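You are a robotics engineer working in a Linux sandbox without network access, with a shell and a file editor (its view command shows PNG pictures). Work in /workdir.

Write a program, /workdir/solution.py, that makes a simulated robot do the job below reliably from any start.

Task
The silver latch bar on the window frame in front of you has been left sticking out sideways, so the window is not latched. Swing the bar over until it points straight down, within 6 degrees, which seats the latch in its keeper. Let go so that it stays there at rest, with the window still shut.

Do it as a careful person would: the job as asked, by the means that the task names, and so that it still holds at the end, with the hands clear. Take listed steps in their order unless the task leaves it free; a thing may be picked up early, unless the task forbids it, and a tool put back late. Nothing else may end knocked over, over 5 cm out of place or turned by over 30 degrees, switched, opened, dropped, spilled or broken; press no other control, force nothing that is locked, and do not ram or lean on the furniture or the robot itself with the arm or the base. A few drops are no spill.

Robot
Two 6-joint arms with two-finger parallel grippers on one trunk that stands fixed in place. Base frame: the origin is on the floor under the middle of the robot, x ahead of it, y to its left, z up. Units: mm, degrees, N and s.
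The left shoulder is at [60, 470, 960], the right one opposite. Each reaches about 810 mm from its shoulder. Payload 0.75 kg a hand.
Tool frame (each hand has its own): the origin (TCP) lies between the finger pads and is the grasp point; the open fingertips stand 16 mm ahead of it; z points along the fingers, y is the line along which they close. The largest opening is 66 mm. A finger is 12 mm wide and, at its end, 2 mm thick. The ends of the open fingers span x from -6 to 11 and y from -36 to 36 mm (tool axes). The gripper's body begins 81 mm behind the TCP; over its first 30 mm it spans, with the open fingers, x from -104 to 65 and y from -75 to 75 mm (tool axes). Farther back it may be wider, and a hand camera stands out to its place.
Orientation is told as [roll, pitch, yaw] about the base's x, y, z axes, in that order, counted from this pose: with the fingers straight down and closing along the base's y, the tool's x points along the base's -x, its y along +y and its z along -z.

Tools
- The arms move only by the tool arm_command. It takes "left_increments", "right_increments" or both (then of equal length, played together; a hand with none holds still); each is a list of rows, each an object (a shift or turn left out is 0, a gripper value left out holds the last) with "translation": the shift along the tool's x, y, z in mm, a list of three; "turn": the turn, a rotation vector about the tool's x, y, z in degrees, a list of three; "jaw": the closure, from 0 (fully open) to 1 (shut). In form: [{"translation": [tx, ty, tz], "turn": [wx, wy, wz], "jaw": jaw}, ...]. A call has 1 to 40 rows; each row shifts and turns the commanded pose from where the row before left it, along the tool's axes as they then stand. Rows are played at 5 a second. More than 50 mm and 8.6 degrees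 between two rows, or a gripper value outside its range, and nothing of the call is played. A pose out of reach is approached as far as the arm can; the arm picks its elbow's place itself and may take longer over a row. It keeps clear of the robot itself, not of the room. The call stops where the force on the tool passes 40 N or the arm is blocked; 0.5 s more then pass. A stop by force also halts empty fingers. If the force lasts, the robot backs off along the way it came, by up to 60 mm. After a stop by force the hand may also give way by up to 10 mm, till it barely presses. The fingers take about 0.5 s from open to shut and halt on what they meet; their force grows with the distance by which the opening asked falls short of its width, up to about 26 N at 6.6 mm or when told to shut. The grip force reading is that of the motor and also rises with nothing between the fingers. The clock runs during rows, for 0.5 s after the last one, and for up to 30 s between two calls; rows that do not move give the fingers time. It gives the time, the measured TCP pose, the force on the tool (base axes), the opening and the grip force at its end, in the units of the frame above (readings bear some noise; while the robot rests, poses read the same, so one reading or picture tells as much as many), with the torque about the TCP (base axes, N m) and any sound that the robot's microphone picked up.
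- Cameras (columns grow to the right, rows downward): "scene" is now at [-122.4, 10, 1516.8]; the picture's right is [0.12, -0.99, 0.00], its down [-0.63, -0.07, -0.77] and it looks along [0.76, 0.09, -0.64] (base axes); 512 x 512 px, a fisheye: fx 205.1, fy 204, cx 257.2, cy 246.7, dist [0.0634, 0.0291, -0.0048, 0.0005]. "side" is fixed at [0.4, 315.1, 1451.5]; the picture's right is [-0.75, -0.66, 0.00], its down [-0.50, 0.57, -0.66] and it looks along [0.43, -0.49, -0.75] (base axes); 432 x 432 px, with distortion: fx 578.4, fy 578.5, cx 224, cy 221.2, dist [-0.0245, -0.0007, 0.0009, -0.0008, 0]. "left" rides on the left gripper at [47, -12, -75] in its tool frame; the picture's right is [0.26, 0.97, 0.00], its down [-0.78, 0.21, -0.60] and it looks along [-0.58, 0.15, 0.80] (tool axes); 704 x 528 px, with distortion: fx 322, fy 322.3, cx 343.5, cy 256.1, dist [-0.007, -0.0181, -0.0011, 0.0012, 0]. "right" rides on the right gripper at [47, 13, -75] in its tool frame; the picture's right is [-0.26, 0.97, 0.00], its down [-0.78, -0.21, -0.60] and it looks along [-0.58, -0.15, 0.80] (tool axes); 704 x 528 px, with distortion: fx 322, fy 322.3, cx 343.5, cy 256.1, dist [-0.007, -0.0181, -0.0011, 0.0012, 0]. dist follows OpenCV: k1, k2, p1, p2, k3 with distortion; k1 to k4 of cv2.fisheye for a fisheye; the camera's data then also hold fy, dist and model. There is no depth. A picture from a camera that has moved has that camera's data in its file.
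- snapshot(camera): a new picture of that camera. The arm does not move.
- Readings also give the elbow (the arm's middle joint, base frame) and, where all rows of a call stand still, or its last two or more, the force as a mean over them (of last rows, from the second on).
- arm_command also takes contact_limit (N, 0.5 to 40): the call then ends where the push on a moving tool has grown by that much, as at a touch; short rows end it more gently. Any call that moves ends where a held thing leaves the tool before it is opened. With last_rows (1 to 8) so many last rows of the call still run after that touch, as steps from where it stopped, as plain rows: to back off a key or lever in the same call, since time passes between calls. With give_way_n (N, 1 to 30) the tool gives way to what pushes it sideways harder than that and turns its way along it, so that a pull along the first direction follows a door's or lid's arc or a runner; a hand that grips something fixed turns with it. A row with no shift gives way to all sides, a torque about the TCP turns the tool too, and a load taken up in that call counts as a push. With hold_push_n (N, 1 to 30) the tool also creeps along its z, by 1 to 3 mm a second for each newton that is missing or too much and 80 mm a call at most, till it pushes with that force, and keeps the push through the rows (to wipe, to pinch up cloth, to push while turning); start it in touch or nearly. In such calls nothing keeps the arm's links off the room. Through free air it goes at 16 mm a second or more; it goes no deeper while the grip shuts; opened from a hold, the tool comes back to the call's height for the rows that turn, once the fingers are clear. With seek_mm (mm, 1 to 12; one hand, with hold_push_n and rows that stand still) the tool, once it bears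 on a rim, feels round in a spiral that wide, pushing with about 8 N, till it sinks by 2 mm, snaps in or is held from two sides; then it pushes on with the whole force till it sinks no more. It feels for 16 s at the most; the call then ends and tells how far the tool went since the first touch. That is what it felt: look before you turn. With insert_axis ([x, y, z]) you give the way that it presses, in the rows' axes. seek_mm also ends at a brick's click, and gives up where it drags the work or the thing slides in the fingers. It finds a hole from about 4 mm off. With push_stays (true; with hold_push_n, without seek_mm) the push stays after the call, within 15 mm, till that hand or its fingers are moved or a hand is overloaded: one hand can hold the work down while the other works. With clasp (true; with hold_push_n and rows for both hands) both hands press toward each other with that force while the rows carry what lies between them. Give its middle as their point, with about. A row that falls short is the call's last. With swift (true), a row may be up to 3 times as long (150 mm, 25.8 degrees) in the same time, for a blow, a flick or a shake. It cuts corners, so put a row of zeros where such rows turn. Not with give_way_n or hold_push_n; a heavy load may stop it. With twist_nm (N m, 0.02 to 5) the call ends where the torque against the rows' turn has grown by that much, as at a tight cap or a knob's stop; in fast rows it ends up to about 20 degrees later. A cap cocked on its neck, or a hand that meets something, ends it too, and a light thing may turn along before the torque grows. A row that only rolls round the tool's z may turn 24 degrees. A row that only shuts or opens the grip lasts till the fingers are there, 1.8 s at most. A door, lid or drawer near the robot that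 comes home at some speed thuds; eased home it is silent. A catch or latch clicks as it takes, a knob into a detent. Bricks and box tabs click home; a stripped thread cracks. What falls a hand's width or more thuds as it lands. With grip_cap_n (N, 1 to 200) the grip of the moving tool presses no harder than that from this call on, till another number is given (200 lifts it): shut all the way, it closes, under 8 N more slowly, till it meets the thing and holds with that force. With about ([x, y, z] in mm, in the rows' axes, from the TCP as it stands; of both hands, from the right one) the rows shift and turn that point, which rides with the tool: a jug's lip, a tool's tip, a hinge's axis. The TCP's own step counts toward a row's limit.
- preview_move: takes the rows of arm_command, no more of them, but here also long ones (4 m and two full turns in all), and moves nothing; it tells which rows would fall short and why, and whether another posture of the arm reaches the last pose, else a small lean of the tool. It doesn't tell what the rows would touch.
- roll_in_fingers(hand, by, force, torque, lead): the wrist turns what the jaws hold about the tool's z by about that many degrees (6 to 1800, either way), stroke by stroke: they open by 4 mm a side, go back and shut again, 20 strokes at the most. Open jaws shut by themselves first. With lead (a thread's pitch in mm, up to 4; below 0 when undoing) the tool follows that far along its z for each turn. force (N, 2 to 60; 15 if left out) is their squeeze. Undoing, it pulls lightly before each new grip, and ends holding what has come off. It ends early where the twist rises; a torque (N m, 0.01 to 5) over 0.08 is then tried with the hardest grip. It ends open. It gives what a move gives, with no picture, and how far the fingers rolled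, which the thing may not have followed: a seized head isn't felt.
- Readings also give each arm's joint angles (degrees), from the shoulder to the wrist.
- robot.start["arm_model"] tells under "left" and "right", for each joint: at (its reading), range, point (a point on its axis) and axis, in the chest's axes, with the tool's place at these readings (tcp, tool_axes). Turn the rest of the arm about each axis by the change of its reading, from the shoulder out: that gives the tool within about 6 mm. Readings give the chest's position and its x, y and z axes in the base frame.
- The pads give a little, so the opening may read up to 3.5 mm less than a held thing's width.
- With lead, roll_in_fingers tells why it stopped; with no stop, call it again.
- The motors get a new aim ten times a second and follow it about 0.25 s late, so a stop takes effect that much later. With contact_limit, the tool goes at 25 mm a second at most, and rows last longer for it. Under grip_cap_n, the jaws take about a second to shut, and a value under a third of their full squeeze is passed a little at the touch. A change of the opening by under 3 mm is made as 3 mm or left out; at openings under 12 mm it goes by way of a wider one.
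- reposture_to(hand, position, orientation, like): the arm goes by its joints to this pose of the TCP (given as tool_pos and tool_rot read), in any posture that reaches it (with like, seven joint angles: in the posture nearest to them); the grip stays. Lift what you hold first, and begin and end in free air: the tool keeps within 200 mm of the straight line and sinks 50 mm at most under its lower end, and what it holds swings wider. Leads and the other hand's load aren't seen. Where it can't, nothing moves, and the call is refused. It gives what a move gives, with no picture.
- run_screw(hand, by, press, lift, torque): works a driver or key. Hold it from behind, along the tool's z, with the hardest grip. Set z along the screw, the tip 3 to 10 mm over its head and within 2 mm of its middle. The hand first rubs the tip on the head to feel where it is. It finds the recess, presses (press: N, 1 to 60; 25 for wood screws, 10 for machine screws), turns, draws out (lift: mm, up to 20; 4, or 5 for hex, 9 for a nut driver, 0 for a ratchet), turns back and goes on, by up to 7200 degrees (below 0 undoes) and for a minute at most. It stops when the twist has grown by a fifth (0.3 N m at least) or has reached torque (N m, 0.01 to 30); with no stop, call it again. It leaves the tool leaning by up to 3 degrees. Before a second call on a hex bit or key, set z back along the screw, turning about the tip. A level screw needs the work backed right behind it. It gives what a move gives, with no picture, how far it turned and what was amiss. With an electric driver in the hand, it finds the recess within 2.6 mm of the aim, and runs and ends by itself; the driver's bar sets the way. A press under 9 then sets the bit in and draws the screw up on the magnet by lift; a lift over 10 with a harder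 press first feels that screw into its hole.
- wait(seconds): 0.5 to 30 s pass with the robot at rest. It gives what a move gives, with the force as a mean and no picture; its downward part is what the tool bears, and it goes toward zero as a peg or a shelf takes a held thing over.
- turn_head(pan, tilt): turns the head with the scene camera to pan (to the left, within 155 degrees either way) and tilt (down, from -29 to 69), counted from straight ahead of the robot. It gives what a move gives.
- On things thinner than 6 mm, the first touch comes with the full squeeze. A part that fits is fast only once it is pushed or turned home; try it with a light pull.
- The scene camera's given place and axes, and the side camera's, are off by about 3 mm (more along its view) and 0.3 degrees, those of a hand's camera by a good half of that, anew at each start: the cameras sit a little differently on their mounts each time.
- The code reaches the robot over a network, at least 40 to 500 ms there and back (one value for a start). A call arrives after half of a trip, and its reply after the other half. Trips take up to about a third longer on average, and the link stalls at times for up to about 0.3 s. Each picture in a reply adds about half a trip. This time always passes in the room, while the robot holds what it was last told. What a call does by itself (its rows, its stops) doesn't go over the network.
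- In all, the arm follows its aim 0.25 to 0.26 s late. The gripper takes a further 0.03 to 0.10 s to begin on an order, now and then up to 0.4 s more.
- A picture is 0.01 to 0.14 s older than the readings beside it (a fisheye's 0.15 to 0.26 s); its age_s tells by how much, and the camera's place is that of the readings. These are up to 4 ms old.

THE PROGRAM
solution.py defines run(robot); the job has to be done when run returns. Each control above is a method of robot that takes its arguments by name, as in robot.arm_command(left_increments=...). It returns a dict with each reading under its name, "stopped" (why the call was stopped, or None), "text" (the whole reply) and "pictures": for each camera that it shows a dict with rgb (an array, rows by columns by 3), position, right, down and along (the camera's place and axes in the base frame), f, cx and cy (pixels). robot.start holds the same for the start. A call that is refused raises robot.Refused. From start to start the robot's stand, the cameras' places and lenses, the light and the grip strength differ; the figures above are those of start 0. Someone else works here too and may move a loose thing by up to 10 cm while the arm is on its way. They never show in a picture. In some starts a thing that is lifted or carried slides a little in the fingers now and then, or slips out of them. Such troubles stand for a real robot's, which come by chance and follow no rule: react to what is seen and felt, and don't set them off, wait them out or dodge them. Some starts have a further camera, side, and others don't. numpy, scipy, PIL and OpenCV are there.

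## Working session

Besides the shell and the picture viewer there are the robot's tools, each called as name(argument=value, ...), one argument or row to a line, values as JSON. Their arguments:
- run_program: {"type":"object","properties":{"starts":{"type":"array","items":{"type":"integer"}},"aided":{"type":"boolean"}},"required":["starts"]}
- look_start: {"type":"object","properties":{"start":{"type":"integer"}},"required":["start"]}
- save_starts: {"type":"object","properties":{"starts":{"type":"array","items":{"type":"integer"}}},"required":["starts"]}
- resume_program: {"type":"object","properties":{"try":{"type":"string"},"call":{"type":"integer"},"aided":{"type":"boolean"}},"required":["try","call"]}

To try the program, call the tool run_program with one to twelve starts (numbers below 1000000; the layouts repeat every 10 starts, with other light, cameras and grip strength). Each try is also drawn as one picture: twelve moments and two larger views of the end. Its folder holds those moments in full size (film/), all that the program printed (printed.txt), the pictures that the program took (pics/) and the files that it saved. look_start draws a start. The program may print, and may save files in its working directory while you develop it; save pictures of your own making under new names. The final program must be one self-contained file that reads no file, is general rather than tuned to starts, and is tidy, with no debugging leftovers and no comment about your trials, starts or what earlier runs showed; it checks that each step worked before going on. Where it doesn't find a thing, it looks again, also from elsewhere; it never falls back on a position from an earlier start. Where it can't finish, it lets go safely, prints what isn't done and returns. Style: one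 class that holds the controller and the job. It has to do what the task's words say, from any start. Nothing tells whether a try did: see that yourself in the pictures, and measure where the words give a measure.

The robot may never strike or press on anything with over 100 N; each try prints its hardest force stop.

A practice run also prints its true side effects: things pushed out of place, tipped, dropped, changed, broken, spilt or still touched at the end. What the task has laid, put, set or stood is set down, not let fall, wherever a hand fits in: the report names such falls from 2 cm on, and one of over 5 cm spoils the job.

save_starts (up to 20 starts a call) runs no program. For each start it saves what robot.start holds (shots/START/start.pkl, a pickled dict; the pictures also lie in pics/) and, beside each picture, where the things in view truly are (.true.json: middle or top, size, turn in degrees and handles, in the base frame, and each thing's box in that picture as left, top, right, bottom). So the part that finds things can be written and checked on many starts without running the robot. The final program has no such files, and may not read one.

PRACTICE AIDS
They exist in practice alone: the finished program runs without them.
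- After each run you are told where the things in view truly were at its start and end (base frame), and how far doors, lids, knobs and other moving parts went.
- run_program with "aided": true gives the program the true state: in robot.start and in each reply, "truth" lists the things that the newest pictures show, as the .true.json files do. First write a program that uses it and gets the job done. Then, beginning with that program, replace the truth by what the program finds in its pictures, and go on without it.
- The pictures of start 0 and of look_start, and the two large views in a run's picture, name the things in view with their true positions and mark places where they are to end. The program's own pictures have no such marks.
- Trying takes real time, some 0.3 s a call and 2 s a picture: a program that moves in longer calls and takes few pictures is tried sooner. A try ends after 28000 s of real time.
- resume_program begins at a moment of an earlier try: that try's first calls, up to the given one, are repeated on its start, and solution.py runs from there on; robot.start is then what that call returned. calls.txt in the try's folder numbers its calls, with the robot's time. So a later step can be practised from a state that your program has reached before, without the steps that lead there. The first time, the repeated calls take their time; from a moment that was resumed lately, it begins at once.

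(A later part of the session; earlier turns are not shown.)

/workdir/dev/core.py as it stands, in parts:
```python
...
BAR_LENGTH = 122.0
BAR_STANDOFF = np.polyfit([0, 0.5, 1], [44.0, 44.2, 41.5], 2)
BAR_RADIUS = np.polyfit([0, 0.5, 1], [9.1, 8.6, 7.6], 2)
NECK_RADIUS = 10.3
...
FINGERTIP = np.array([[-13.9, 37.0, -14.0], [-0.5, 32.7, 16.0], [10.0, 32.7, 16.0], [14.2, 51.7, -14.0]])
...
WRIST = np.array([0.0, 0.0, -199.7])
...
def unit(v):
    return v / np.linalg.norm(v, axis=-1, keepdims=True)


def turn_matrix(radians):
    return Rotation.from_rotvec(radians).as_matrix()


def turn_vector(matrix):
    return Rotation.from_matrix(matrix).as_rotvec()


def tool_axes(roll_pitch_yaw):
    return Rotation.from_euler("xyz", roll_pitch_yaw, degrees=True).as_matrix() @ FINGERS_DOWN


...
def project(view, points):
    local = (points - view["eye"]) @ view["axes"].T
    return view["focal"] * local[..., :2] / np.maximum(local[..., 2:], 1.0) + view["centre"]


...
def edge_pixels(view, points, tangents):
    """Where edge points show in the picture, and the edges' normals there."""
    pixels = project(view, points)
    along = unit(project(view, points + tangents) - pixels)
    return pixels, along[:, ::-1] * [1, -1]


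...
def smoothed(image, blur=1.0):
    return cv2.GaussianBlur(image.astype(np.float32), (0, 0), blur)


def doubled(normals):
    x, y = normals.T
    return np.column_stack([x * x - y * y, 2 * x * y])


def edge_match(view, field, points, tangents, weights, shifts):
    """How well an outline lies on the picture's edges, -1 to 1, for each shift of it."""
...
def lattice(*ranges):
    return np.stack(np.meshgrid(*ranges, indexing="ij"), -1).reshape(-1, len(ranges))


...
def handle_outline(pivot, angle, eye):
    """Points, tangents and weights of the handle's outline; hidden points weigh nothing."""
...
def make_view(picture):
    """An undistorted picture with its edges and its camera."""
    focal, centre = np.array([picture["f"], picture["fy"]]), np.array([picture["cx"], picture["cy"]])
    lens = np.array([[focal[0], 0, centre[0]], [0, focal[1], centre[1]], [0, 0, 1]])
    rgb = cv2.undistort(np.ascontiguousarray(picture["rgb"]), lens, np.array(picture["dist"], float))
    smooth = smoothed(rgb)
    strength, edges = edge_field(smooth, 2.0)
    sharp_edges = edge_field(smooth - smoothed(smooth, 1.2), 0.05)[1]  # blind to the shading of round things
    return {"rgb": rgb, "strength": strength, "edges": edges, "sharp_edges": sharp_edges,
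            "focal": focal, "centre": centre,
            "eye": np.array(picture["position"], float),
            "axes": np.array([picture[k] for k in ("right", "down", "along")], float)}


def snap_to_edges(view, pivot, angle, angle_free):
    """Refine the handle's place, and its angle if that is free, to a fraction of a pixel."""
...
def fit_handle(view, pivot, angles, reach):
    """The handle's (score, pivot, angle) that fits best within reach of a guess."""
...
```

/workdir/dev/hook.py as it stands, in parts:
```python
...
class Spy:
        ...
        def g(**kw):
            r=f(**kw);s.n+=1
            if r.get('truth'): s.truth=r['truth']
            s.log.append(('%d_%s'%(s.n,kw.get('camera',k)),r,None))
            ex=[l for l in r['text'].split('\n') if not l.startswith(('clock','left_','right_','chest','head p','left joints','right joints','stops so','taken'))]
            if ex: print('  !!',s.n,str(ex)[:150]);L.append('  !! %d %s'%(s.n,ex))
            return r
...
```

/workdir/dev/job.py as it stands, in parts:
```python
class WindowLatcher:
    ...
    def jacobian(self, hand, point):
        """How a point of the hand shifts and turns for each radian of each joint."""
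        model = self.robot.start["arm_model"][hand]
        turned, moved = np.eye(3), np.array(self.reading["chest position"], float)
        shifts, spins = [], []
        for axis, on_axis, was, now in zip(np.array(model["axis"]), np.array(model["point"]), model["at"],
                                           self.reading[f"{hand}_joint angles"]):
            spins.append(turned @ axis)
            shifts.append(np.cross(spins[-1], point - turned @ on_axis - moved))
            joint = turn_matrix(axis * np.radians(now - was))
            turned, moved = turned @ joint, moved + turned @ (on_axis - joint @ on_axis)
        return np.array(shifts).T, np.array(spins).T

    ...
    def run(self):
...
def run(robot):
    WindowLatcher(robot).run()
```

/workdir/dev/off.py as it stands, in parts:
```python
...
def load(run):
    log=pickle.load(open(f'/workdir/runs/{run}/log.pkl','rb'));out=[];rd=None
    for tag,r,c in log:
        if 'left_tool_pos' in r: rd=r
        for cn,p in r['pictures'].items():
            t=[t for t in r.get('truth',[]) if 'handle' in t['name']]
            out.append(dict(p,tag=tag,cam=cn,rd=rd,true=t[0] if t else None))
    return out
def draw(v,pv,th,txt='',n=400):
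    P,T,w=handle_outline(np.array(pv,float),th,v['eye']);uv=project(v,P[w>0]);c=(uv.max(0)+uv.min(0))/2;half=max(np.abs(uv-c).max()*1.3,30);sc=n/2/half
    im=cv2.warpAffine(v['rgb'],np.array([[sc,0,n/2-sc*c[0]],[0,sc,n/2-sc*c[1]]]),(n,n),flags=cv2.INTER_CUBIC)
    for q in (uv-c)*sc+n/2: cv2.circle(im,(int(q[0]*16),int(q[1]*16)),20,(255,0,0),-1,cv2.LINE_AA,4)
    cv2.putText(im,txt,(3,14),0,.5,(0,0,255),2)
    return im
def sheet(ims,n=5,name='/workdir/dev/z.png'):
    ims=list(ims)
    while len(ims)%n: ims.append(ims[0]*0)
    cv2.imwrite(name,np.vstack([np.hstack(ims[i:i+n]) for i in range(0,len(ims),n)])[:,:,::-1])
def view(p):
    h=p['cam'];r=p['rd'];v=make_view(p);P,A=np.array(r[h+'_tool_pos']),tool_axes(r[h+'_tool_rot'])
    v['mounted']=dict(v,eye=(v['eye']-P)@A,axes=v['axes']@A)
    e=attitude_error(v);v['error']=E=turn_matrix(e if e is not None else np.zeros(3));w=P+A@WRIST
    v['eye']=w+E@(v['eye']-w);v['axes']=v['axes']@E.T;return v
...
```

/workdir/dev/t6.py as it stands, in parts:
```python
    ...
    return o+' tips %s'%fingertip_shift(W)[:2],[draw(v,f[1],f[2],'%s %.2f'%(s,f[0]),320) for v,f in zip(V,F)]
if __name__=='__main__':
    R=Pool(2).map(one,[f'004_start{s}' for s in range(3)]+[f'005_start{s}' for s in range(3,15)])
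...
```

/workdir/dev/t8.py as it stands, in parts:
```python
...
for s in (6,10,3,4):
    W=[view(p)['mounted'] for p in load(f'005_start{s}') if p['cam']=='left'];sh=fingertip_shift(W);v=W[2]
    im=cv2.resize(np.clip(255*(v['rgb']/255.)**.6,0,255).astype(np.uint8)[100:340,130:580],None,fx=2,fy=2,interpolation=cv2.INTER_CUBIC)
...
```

```bash
cd /workdir; for s in 0 1 2; do echo "=== $s"; cat runs/006_start$s/notes.txt | cut -c1-150; done
```

```text
=== 0
2 look left [ 2.1 -1.7 -1.9] [ 2.1 -1.7 -1.9]
4 look right [-2.   2.4  1.1] [-2.   2.4  1.1]
4 found 0.6 [415.6 -70.6 766. ] 90.0 0.84 [405.  -72.9 764.2] 90.0
7 look left [ 2.  -1.7 -2.2] [ 2.1 -1.7 -2.2]
7 sight 140 0.72 [415.4 -70.3 765.6]
9 look left [ 2.  -1.6 -2.3] [ 2.  -1.6 -2.3]
9 sight 105 0.79 [415.3 -70.  766.5]
11 look left [ 2.  -1.5 -2.3] [ 2.  -1.5 -2.4]
11 sight 75 0.71 [415.4 -69.  767.3]
11 tips [ 3.   0.6 -1. ]
13 near 45 [ 0.6  0.4 -0. ] | F [-7.8, 9.7, 5.3] 14 gap 7.1 q [ 26 -64 -19] T [90.0]
14 near 24 [-0.4 -0.6  1. ] | F [-6.3, 9.7, 6.6] 13 gap 7.1 q [ 29 -58 -19] T [90.0]
15 near 14 [-1.1  0.6 -1.1] | F [-6.6, 11.3, 6.9] 15 gap 7.1 q [ 31 -55 -19] T [90.0]
16 near 11 [ 0.9 -0.  -0.3] | F [-7.8, 10.9, 5.4] 14 gap 7.1 q [ 32 -55 -19] T [90.0]
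17 push 86.0 85.8 107.2 1.9 6.0 | F [-9.4, 14.4, 16.5] 24 gap 8.5 q [ 34 -49 -19] T [85.3]
18 push 76.8 77.9 108.1 1.7 5.9 | F [-7.7, 14.1, 17.2] 24 gap 8.5 q [ 38 -43 -22] T [77.1]
19 push 68.9 68.5 109.5 1.9 6.7 | F [-7.8, 15.3, 17.9] 25 gap 8.2 q [ 41 -39 -24] T [67.5]
20 push 59.5 59.8 110.3 2.0 6.3 | F [-8.9, 16.7, 18.9] 27 gap 8.2 q [ 45 -36 -27] T [58.4]
21 push 50.8 51.7 111.0 2.0 6.7 | F [-7.3, 19.4, 17.9] 27 gap 8.5 q [ 48 -32 -29] T [50.2]
22 push 42.7 43.1 111.5 2.0 8.2 | F [-8.5, 20.1, 16.6] 27 gap 8.5 q [ 51 -31 -30] T [41.5]
23 push 34.1 34.6 111.8 1.6 9.0 | F [-10.1, 23.9, 16.7] 31 gap 8.5 q [ 54 -30 -31] T [32.4]
24 push 25.6 26.5 112.2 1.9 9.9 | F [-10.7, 23.3, 15.5] 30 gap 8.5 q [ 57 -29 -32] T [24.1]
25 push 17.7 18.5 112.3 1.8 11.3 | F [-12.0, 29.5, 12.0] 34 gap 8.8 q [ 59 -28 -32] T [16.0]
26 push 12.3 13.1 112.6 1.8 12.3 | F [-10.4, 28.9, 12.8] 33 gap 8.8 q [ 61 -27 -32] T [10.4]
27 push 8.7 9.5 112.9 1.8 13.1 | F [-11.9, 30.8, 10.5] 35 gap 8.8 q [ 62 -27 -32] T [6.8]
28 push 6.3 6.8 112.7 1.8 13.8 | F [-12.3, 31.5, 7.6] 35 gap 8.8 q [ 62 -27 -32] T [4.2]
29 push 4.3 4.6 112.1 1.7 14.2 | F [-10.2, 29.3, 9.2] 32 gap 9.2 q [ 62 -27 -32] T [2.0]
  !! 30 ['stopped in row 4 (left hand): the force on the tool passed its limit at 40 N (the readings are from after the stop); the commanded pose is n
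30 push 2.1 2.2 111.6 2.3 14.4 | F [-0.8, 1.9, 1.7] 3 gap 11.9 q [ 63 -27 -32] T [-0.0]
  !! 31 ['stopped in row 1 (left hand): the held thing left the tool; the commanded pose is now the measured one']
39 look left [ 1.9 -1.8 -2.1] [ 1.9 -1.7 -2. ]
41 look right [-2.   2.4  1.1] [-2.   2.4  1.1]
41 measure 0.78 [413.5 -66.5 770.9] -0.47 0.78 [405.1 -73.3 765.9] 0.28
=== 1
2 look left [-2.6 -2.3  0.9] [-2.5 -2.3  0.9]
4 look right [ 1.3  4.8 -1.7] [ 1.3  4.7 -1.7]
4 found 0.66 [385.5 -26.2 761.4] 90.0 0.74 [354.1 -12.7 760.3] 90.0
7 look left [-2.5  1.8 -2.1] [-2.4  1.8 -2. ]
7 sight 140 0.75 [382.6 -31.1 766.5]
9 look left [-3.2  0.9 -1.6] [-3.1  1.  -1.6]
9 sight 105 0.77 [381.5 -30.5 767. ]
11 look left [-3.1  0.8 -1.2] [-3.2  0.8 -1.4]
11 sight 75 0.78 [381.2 -30.4 767.5]
11 tips [-4.   2.2  2. ]
13 near 45 [ 0.2  2.2 -1.2] | F [-7.1, 8.6, 6.9] 13 gap 7.8 q [ 20 -50 -19] T [90.0]
14 near 24 [-0.2 -0.8  0.1] | F [-6.8, 8.5, 7.5] 13 gap 7.8 q [ 24 -46 -19] T [90.0]
15 near 14 [-0.7 -0.6 -0.7] | F [-7.2, 8.9, 7.8] 14 gap 7.8 q [ 25 -42 -19] T [90.0]
16 push 86.0 84.1 108.6 -0.09 6.0 | F [-10.9, 13.4, 17.2] 24 gap 9.0 q [ 30 -39 -20] T [82.9]
17 push 75.1 75.4 109.6 -0.19 4.8 | F [-11.6, 16.1, 17.3] 26 gap 9.0 q [ 34 -33 -25] T [73.6]
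18 push 66.4 67.0 110.5 0.07 5.1 | F [-9.3, 16.5, 18.1] 26 gap 9.0 q [ 38 -31 -29] T [64.7]
19 push 58.0 58.5 111.0 0.29 5.7 | F [-7.9, 16.8, 17.5] 26 gap 9.0 q [ 42 -29 -32] T [56.0]
20 push 49.5 49.6 111.3 0.52 6.5 | F [-8.4, 18.4, 17.4] 27 gap 9.0 q [ 46 -27 -34] T [47.0]
21 push 40.6 41.3 111.3 0.9 6.8 | F [-9.6, 20.7, 18.0] 29 gap 9.0 q [ 49 -26 -35] T [38.4]
22 push 32.3 32.6 111.3 0.7 8.4 | F [-8.2, 23.5, 17.7] 31 gap 9.0 q [ 52 -26 -36] T [29.4]
23 push 23.6 24.4 111.4 0.78 9.0 | F [-10.1, 23.4, 14.9] 30 gap 9.0 q [ 54 -24 -37] T [21.0]
24 push 16.3 16.3 111.4 0.82 10.3 | F [-10.3, 26.8, 12.6] 31 gap 9.3 q [ 56 -24 -37] T [12.9]
25 push 10.9 10.9 111.5 1.0 10.4 | F [-12.4, 27.7, 12.0] 33 gap 9.3 q [ 57 -23 -37] T [7.7]
26 push 7.3 8.2 111.6 0.81 10.5 | F [-11.8, 28.6, 10.8] 33 gap 9.3 q [ 58 -22 -37] T [4.8]
27 push 5.5 5.7 111.5 0.91 11.3 | F [-11.5, 28.8, 9.9] 33 gap 9.3 q [ 58 -22 -37] T [2.5]
28 push 3.2 3.4 111.7 1.2 11.6 | F [-10.5, 27.4, 10.6] 31 gap 9.3 q [ 59 -22 -37] T [0.1]
  !! 29 ['stopped in row 3 (left hand): the force on the tool passed its limit at 40 N (the readings are from after the stop); the commanded pose is n
29 push 0.86 3.2 111.9 1.6 11.7 | F [0.8, 1.0, 0.9] 2 gap 9.6 q [ 59 -22 -37] T [-0.0]
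38 look left [-2.4 -2.1  0.9] [-2.6 -2.3  0.8]
40 look right [ 1.3  4.7 -1.7] [ 1.3  4.7 -1.7]
40 measure 0.79 [382.  -21.2 767.5] -0.98 0.6 [354.  -14.2 762.7] 0.12
=== 2
2 look left [-2.3  1.7  0.9] [-2.2  1.7  0.9]
4 look right [-1.7  2.2 -3.8] [-1.6  2.2 -3.8]
4 found 0.64 [369.6 -84.2 755.1] 90.0 0.83 [356.5 -70.7 763. ] 90.0
7 look left [-2.1  0.6  1.9] [-2.   0.7  1.9]
7 sight 140 0.74 [368.8 -86.9 763.7]
9 look left [-2.1  0.5  1.9] [-2.   0.6  2. ]
9 sight 105 0.76 [368.  -86.7 764.2]
11 look left [-2.   0.5  2.1] [-2.   0.5  2. ]
11 sight 75 0.74 [367.8 -86.1 764.6]
11 tips [-3.   2.2  5. ]
13 near 45 [-2.  -0.7 -0.1] | F [-7.8, 8.6, 5.6] 13 gap 7.3 q [ 23 -49 -16] T [90.0]
14 near 24 [ 1.8  0.6 -0.9] | F [-6.0, 10.5, 6.3] 14 gap 7.3 q [ 27 -45 -16] T [90.0]
15 near 14 [ 0.2 -0.9  0.5] | F [-5.9, 10.8, 6.9] 14 gap 7.3 q [ 29 -42 -16] T [90.0]
16 push 86.0 81.6 115.3 0.86 6.0 | F [-10.9, 20.4, 17.1] 29 gap 7.9 q [ 33 -36 -17] T [81.6]
17 push 72.6 70.9 117.4 1.0 3.5 | F [-10.0, 21.0, 17.9] 29 gap 8.2 q [ 38 -30 -23] T [70.1]
18 push 61.9 60.9 118.5 0.87 3.0 | F [-9.1, 21.3, 17.0] 29 gap 8.2 q [ 43 -28 -26] T [59.5]
19 push 51.9 52.0 119.1 0.96 3.0 | F [-11.1, 21.4, 16.4] 29 gap 8.2 q [ 47 -26 -29] T [50.1]
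20 push 43.0 43.9 119.7 0.87 3.1 | F [-9.5, 22.0, 16.0] 29 gap 8.2 q [ 50 -25 -30] T [41.6]
21 push 34.9 36.0 119.5 0.37 5.3 | F [-8.6, 24.2, 17.0] 31 gap 8.2 q [ 53 -24 -31] T [33.1]
22 push 27.0 28.4 119.8 0.45 8.0 | F [-7.3, 25.6, 15.9] 31 gap 8.2 q [ 56 -23 -32] T [25.3]
23 push 19.4 20.9 119.7 -0.08 10.6 | F [-9.9, 27.1, 13.2] 32 gap 8.2 q [ 58 -22 -32] T [17.7]
24 push 13.9 15.4 119.1 -0.05 12.8 | F [-9.4, 28.6, 12.5] 33 gap 8.6 q [ 60 -22 -33] T [12.1]
25 push 10.3 10.4 113.6 -0.45 14.5 | F [-11.4, 29.4, 11.0] 33 gap 8.2 q [ 60 -23 -33] T [6.8]
26 push 6.9 7.3 113.3 -0.4 14.6 | F [-10.4, 31.2, 8.6] 34 gap 8.2 q [ 61 -22 -33] T [3.7]
27 push 4.8 5.0 112.7 -0.46 14.9 | F [-11.3, 30.6, 9.0] 34 gap 8.6 q [ 62 -22 -33] T [1.4]
  !! 28 ['stopped in row 4 (left hand): the force on the tool passed its limit at 40 N (the readings are from after the stop); the commanded pose is n
28 push 2.5 3.6 112.8 0.06 15.2 | F [0.5, -1.1, 1.4] 2 gap 8.6 q [ 62 -22 -33] T [-0.0]
37 look left [-2.4  1.6  0.9] [-2.4  1.6  0.9]
39 look right [-1.8  2.6 -3.9] [-1.7  2.3 -3.9]
39 measure 0.61 [365.  -76.9 763.1] 0.99 0.64 [354.7 -73.5 767.7] 0.3
```

View /workdir/runs/006_start1/film.png

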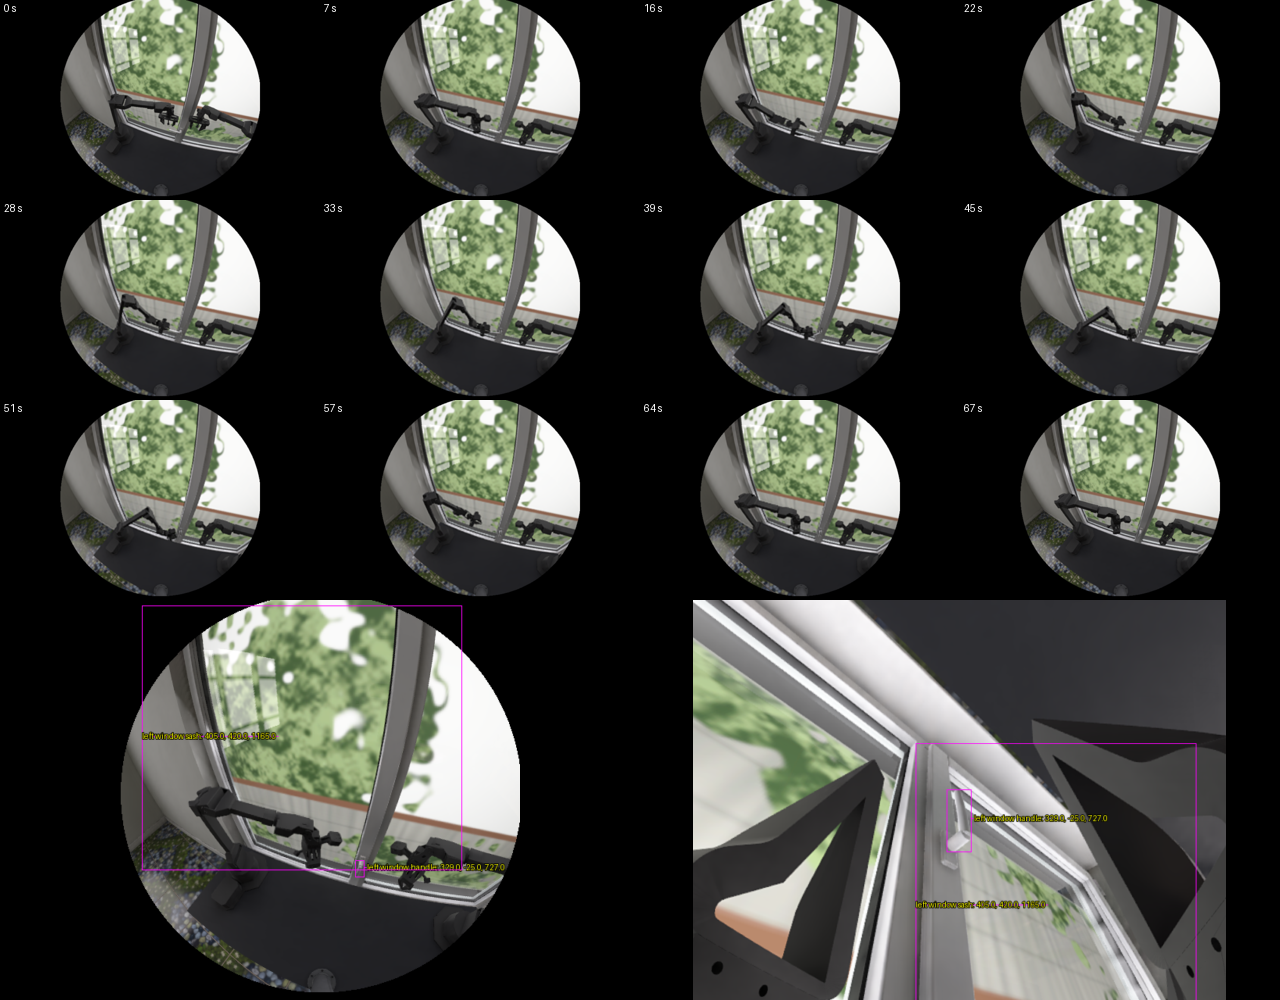

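```bash
cd /workdir/dev; cat > t9.py <<'E'
from off import *
import cam
from multiprocessing import Pool
MM=cam.load(0)['arm_model']
def jac(h,q,point):
    M=MM[h];turned,moved=np.eye(3),np.array([0,0,960.]);sp=[];sh=[]
    for axis,on,was,now in zip(np.array(M['axis']),np.array(M['point']),M['at'],q):
        sp.append(turned@axis);sh.append(np.cross(sp[-1],point-turned@on-moved))
        j=turn_matrix(axis*np.radians(now-was));turned,moved=turned@j,moved+turned@(on-j@on)
    return np.array(sh).T,np.array(sp).T
def one(run):
    out=[];g={}
    for p in load(run):
        h=p['cam'];v=view(p);pv=np.array(p['true']['pivot']);r=p['rd'];th=p['true']['now']
        sc,q,a=fit_handle(v,g.get(h,pv),[th],10 if h in g else 24)
        if sc<.55 or (run[:3]=='005' and p['tag'][:2] in('11','13') and np.linalg.norm(q-g[h])>3): continue
        g[h]=q;A=tool_axes(r[h+'_tool_rot']);w=np.array(r[h+'_tool_pos'])+A@WRIST
        sh,sp=jac(h,r[h+'_joint angles'],w)
        out.append(dict(run=run,h=h,th=th,sh=sh,sp=sp,e=turn_vector(v['error']),q=q,pv=pv,A=A,tag=p['tag'],v={k:v[k] for k in('eye','axes','focal','centre','strength')}))
    return out
if __name__=='__main__':
    R=sum(Pool(2).map(one,[f'005_start{s}' for s in range(3,15)]+[f'006_start{s}' for s in range(3)]),[])
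    for r in R: r['v']['strength']=r['v']['strength'].astype(np.float16)
    pickle.dump(R,open('bundle.pkl','wb'))
    keys=sorted({(r['run'],r['h']) for r in R});n=len(keys)*10+4
    rows=[];b=[]
    for r in R:
        k=keys.index((r['run'],r['h']))*10
        m=np.zeros((3,n));m[:,k:k+7]=r['sp'];rows.append(m/np.radians(.15));b.append(r['e']/np.radians(.15))
        m=np.zeros((3,n));m[:,k:k+7]=-r['sh'];m[:,k+7:k+10]=-r['A'];m[:,-4+(r['th']<1)]=r['pv']-r['v']['eye'];m[0,-2]=1;m[2,-1]=1;rows.append(m/.8);b.append((r['q']-r['pv'])/.8)
    pr=np.r_[np.tile(np.r_[np.radians([1,1,1,1,2.5,2.5,2.5]),2,2,2],len(keys)),.1,.1,10,10]
    A=np.vstack(rows+[np.diag(1/pr)]);b=np.r_[np.concatenate(b),np.zeros(n)];x=np.linalg.lstsq(A,b,rcond=None)[0];C=np.linalg.inv(A.T@A)
    print('scale90,scale0,dx,dz',x[-4:],np.sqrt(np.diag(C))[-4:]);res=(A@x-b)[:-n].reshape(-1,6);print('rms',res.std(0))
    X=x[:-4].reshape(-1,10);print('offs sd',np.degrees(X[:,:7]).std(0).round(2),'mean',np.degrees(X[:,:7]).mean(0).round(2),'mount',X[:,7:].std(0).round(1),X[:,7:].mean(0).round(1))
E
OMP_NUM_THREADS=1 python3 t9.py
```

```text
scale90,scale0,dx,dz [0.01413435 0.00301237 3.21153367 0.73331027] [0.00160027 0.00187934 0.63210192 0.59891589]
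rms [0.59175844 0.49070378 0.64068497 0.8789685  0.76702704 0.79344885]
offs sd [1.08 0.67 0.   0.51 2.42 1.6  1.74] mean [-0.37  0.15 -0.   -0.21 -0.06 -0.11  0.16] mount [1.5 2.8 1.2] [-0.6 -0.6 -0.3]
```

```bash
cd /workdir/dev; cat > t10.py <<'E'
from off import *
import core as C
R=pickle.load(open('bundle.pkl','rb'))
def setshape(s):
    C.BAR_LENGTH=s[0];C.BAR_STANDOFF=np.polyfit([0,.5,1],s[1:4],2);C.BAR_RADIUS=np.polyfit([0,.5,1],s[4:7],2);C.NECK_RADIUS=s[7];C.NECK_FOOT=s[8]
s=np.array([122,44,44.2,41.5,9.1,8.6,7.6,10.3,8.5])
keys=sorted({(r['run'],r['h']) for r in R});ns=len(s);n=ns+len(keys)*10+3*len(R)
for it in range(3):
    setshape(s);rows=[];b=[]
    for i,r in enumerate(R):
        v=r['v'];v['strength']=v['strength'].astype(np.float32)
        q=r['q']=snap_to_edges(v,r['q'],r['th'],False)[0]
        P,T,w=handle_outline(q,r['th'],v['eye']);px,nr=edge_pixels(v,P,T);st=np.arange(-2,2.1,.125)
        pr=(cv2.remap(v['strength'],(px[:,None]+st[:,None]*nr[:,None]).astype(np.float32),None,cv2.INTER_CUBIC)*doubled(nr)[:,None]).sum(2)
        k=pr.argmax(1);h=np.maximum(pr.max(1),0);d=st[k];wt=np.sqrt(h/(h+4))*(w>0)*(np.abs(d)<1.9)/np.sqrt(1+(d/.7)**2)/.8
        def f(q): return ((project(v,handle_outline(q,r['th'],v['eye'])[0])-px)*nr).sum(1)
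        m=np.zeros((len(P),n));o=ns+len(keys)*10+3*i
        for j in range(3): m[:,o+j]=f(q+np.eye(3)[j]*.1)/.1
        for j in range(ns): setshape(s+np.eye(ns)[j]*.1);m[:,j]=f(q)/.1
        setshape(s);rows.append(m*wt[:,None]);b.append(d*wt)
        k=ns+keys.index((r['run'],r['h']))*10
        m=np.zeros((3,n));m[:,k:k+7]=r['sp'];rows.append(m/np.radians(.12));b.append(r['e']/np.radians(.12))
        m=np.zeros((3,n));m[:,k:k+7]=-r['sh'];m[:,k+7:k+10]=-r['A'];m[:,o:o+3]=-np.eye(3);rows.append(m/.7);b.append((q-r['pv'])/.7)
    pr=np.r_[np.full(ns,10.),np.tile(np.r_[np.radians([1,1,1,1,2.5,2.5,2.5]),2,2,2],len(keys)),np.full(3*len(R),100.)]
    A=np.vstack(rows+[np.diag(1/pr)]);b=np.r_[np.concatenate(b),np.zeros(n)];H=np.linalg.inv(A.T@A);x=H@A.T@b
    s=s+x[:ns]
    for i,r in enumerate(R): r['q']=r['q']+x[ns+len(keys)*10+3*i:][:3]
    print(s.round(2),np.sqrt(np.diag(H))[:ns].round(2))
setshape(s)
for h in('left','right'):
    print(h,[round(snap_to_edges(r['v'],r['q'],r['th'],True)[1]-r['th'],1) for r in R if r['h']==h and r['th']<1],np.mean([r['q']-r['pv'] for r in R if r['h']==h],0))
E
OMP_NUM_THREADS=2 python3 t10.py
```

```text
[120.31  40.15  40.33  37.8    9.06   8.54   7.51  10.22   5.39] [0.19 0.57 0.56 0.56 0.07 0.03 0.03 0.04 0.59]
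[120.33  40.1   40.26  37.77   9.08   8.55   7.51  10.25   5.52] [0.19 0.57 0.56 0.56 0.07 0.03 0.02 0.04 0.59]
[120.32  40.1   40.25  37.77   9.08   8.55   7.51  10.26   5.65] [0.19 0.57 0.56 0.56 0.07 0.03 0.02 0.04 0.59]
left [np.float64(0.3), np.float64(-0.9), np.float64(4.3)] [ 1.86051878  0.15655746 -0.79861218]
right [np.float64(-1.2), np.float64(-2.9), np.float64(-1.3)] [-6.70929419  0.40915856 -0.26661177]
```

```bash
cd /workdir/dev; sed -i 's/^BAR_LENGTH = .*/BAR_LENGTH = 120.3/; s/\[44.0, 44.2, 41.5\]/[42.0, 42.1, 39.7]/; s/\[9.1, 8.6, 7.6\]/[9.1, 8.55, 7.5]/; s/^NECK_FOOT = .*/NECK_FOOT = 7.3/' core.py
cat > t11.py <<'E'
from off import *
ims=[]
for run in sys.argv[1:]:
    P=load(run)
    for p,p0 in zip(P[-2:],P[:2]):
        if p['true']['now']>1: continue
        v=view(p);g=fit_handle(view(p0),np.array(p['true']['pivot']),[90],24)[1]
        sc,q,a=fit_handle(v,g,np.arange(0,91,3),12);print(run,p['cam'],'%.2f %.1f'%(sc,a),(q-g).round(1));ims.append(draw(v,q,a,'%s %.1f'%(run,a),380))
sheet(ims,5)
E
python3 t11.py 004_start0 004_start2 006_start0 006_start1 006_start2
```

```text
004_start0 left 0.81 -0.6 [-11.4  18.2  16.2]
004_start0 right 0.76 -1.3 [ 10.9   8.5 -16.9]
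004_start2 left 0.71 -0.7 [ 1.2 -0.8 -0.7]
004_start2 right 0.68 -1.7 [  8.9  10.3 -16.9]
006_start0 left 0.79 0.1 [ 0.6 -0.2  2.1]
006_start0 right 0.77 0.3 [-0.3 -0.9  2.8]
006_start1 left 0.81 -0.8 [-4.5  6.3  4. ]
006_start1 right 0.63 1.9 [ 24.8  27.5 -39.4]
006_start2 left 0.61 0.9 [-5.1  7.6  8.7]
006_start2 right 0.64 -1.4 [  4.8   6.9 -16.2]
```

View /workdir/dev/z.png

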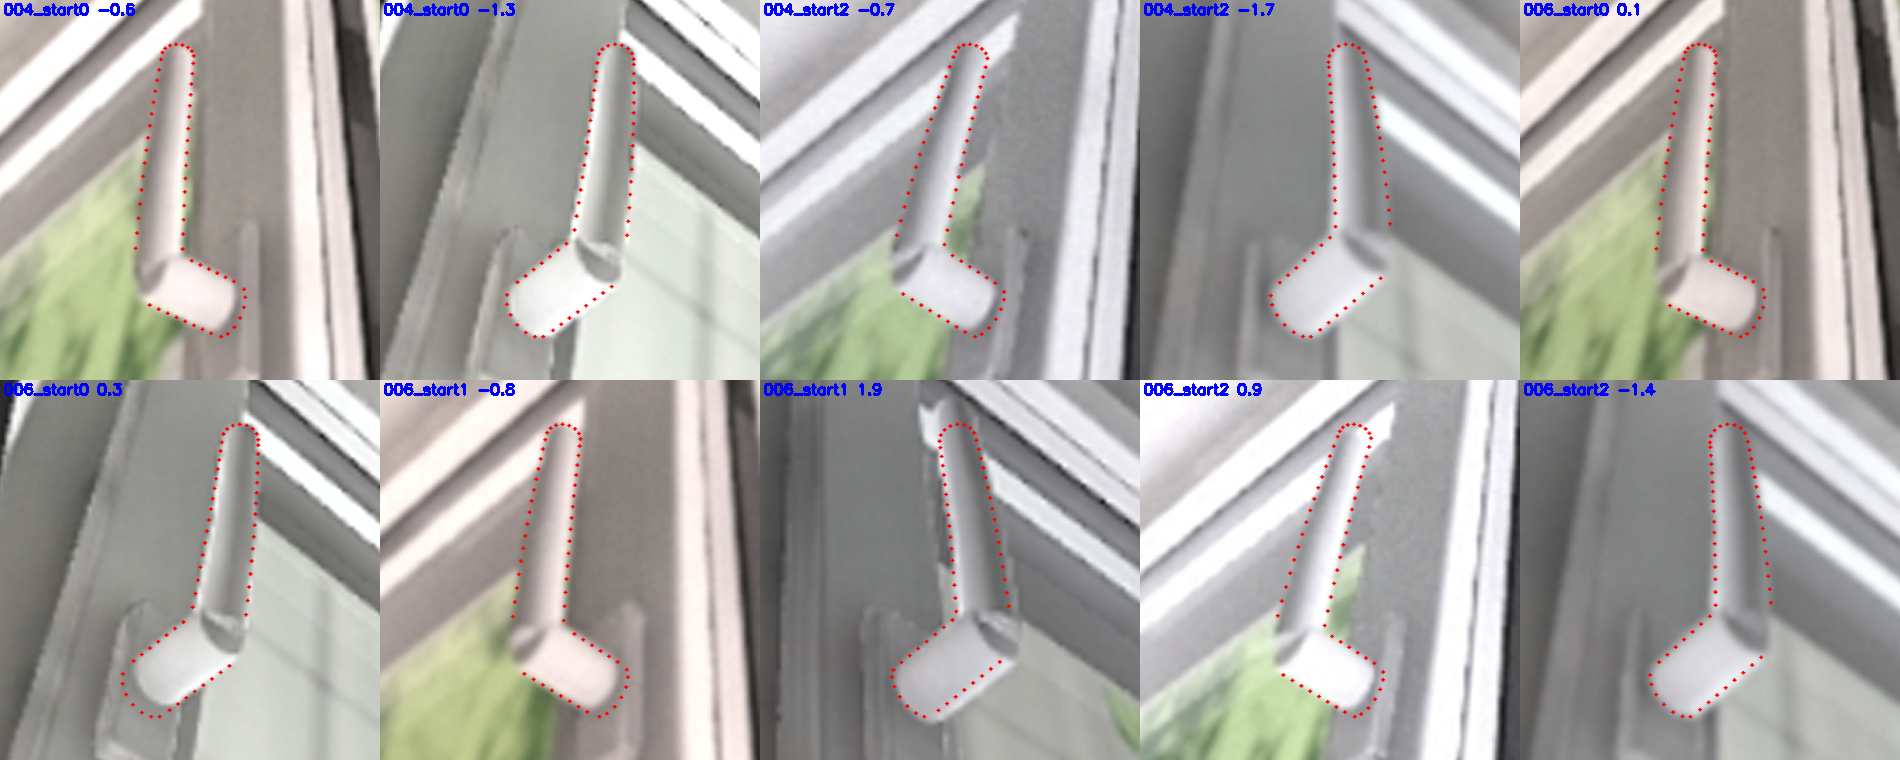

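```bash
cd /workdir/dev; cat > t8.py <<'E'
from off import *
import core as C
ims=[]
def shift(views,pen):
    parts = np.linspace(0.1, 0.9, 8)[:, None]
    lines = [(a * [1, s, 1], b * [1, s, 1]) for a, b in zip(FINGERTIP, FINGERTIP[1:]) for s in (1, -1)]
    points = np.vstack([a + parts * (b - a) for a, b in lines])
    tangents = np.vstack([np.tile(unit(b - a), (len(parts), 1)) for a, b in lines])
    field = np.mean([smoothed(view["edges"], 1.0) for view in views], 0)
    shifts = lattice(*[np.arange(-8, 8.1, step) for step in (0.5, 0.33, 1.0)])
    scores = edge_match(views[0], field, points, tangents, np.full(len(points), 1 / len(points)), shifts)
    return [(shifts[k].round(1),scores[k].round(2)) for k in [(scores-p*(shifts**2).sum(1)).argmax() for p in pen]]
for run in [f'006_start{s}' for s in range(3)]+[f'005_start{s}' for s in range(3,15)]:
    W=[view(p)['mounted'] for p in load(run) if p['cam']=='left'][:4];S=shift(W,(0,.001,.003));print(run,*['%s %.2f'%s for s in S]);sh=S[0][0];v=W[2]
    if run not in('006_start2','006_start1','005_start3','005_start7'): continue
    im=cv2.resize(np.clip(255*(v['rgb']/255.)**.6,0,255).astype(np.uint8)[100:400,30:680],None,fx=1.4,fy=1.4,interpolation=cv2.INTER_CUBIC)
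    for c,d in(((0,255,0),S[2][0]),((255,0,0),sh)):
      for g in(1,-1):
        for a,b in zip(FINGERTIP,FINGERTIP[1:]):
            for q in (project(v,(a+np.linspace(0,1,9)[:,None]*(b-a))*[1,g,1]+d)-[30,100])*1.4+.2: cv2.circle(im,(int(q[0]*16),int(q[1]*16)),24,c,-1,cv2.LINE_AA,4)
    cv2.putText(im,'%s %s'%(run,sh),(5,20),0,.7,(0,0,255),2);ims.append(im)
sheet(ims,2)
E
python3 t8.py
```

```text
006_start0 [ 3.   0.6 -1. ] 0.69 [ 3.   0.6 -1. ] 0.69 [ 3.   0.6 -1. ] 0.69
006_start1 [-4.   2.2  2. ] 0.70 [-4.   2.2  2. ] 0.70 [-4.   2.2  2. ] 0.70
006_start2 [-3.   2.2  5. ] 0.66 [-3.   1.9  4. ] 0.65 [-3.   1.9  4. ] 0.65
005_start3 [-3.   0.6  1. ] 0.70 [-3.   0.6  1. ] 0.70 [-2.5  0.6  0. ] 0.69
005_start4 [ 0.5  1.9 -1. ] 0.69 [ 0.5  1.9 -1. ] 0.69 [ 0.5  1.9 -1. ] 0.69
005_start5 [-0.5  0.9 -1. ] 0.71 [-0.5  0.9 -1. ] 0.71 [-0.5  0.9 -1. ] 0.71
005_start6 [ 1.5 -3.7 -2. ] 0.72 [ 1.  -3.7 -1. ] 0.72 [ 1.  -3.7 -1. ] 0.72
005_start7 [-3.5 -0.4  2. ] 0.75 [-3.5 -0.4  2. ] 0.75 [-3.5 -0.4  2. ] 0.75
005_start8 [ 1.5 -2.1 -2. ] 0.62 [ 1.5 -2.1 -2. ] 0.62 [ 1.5 -2.1 -2. ] 0.62
005_start9 [ 0.   0.9 -1. ] 0.65 [ 0.   0.9 -1. ] 0.65 [ 0.   0.9 -1. ] 0.65
005_start10 [ 0.5 -4.   1. ] 0.64 [ 0.5 -4.   1. ] 0.64 [ 0.5 -4.   1. ] 0.64
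005_start11 [-0.5 -2.1 -1. ] 0.71 [-0.5 -2.1 -1. ] 0.71 [-0.5 -2.1 -1. ] 0.71
005_start12 [-1.  -1.4  0. ] 0.70 [-1.  -1.4  0. ] 0.70 [-1.  -1.4  0. ] 0.70
005_start13 [ 0.5 -0.4 -1. ] 0.71 [ 0.5 -0.4 -1. ] 0.71 [ 0.5 -0.4 -1. ] 0.71
005_start14 [-1.5 -1.1  0. ] 0.69 [-1.5 -1.1  0. ] 0.69 [-1.5 -1.1  0. ] 0.69
```

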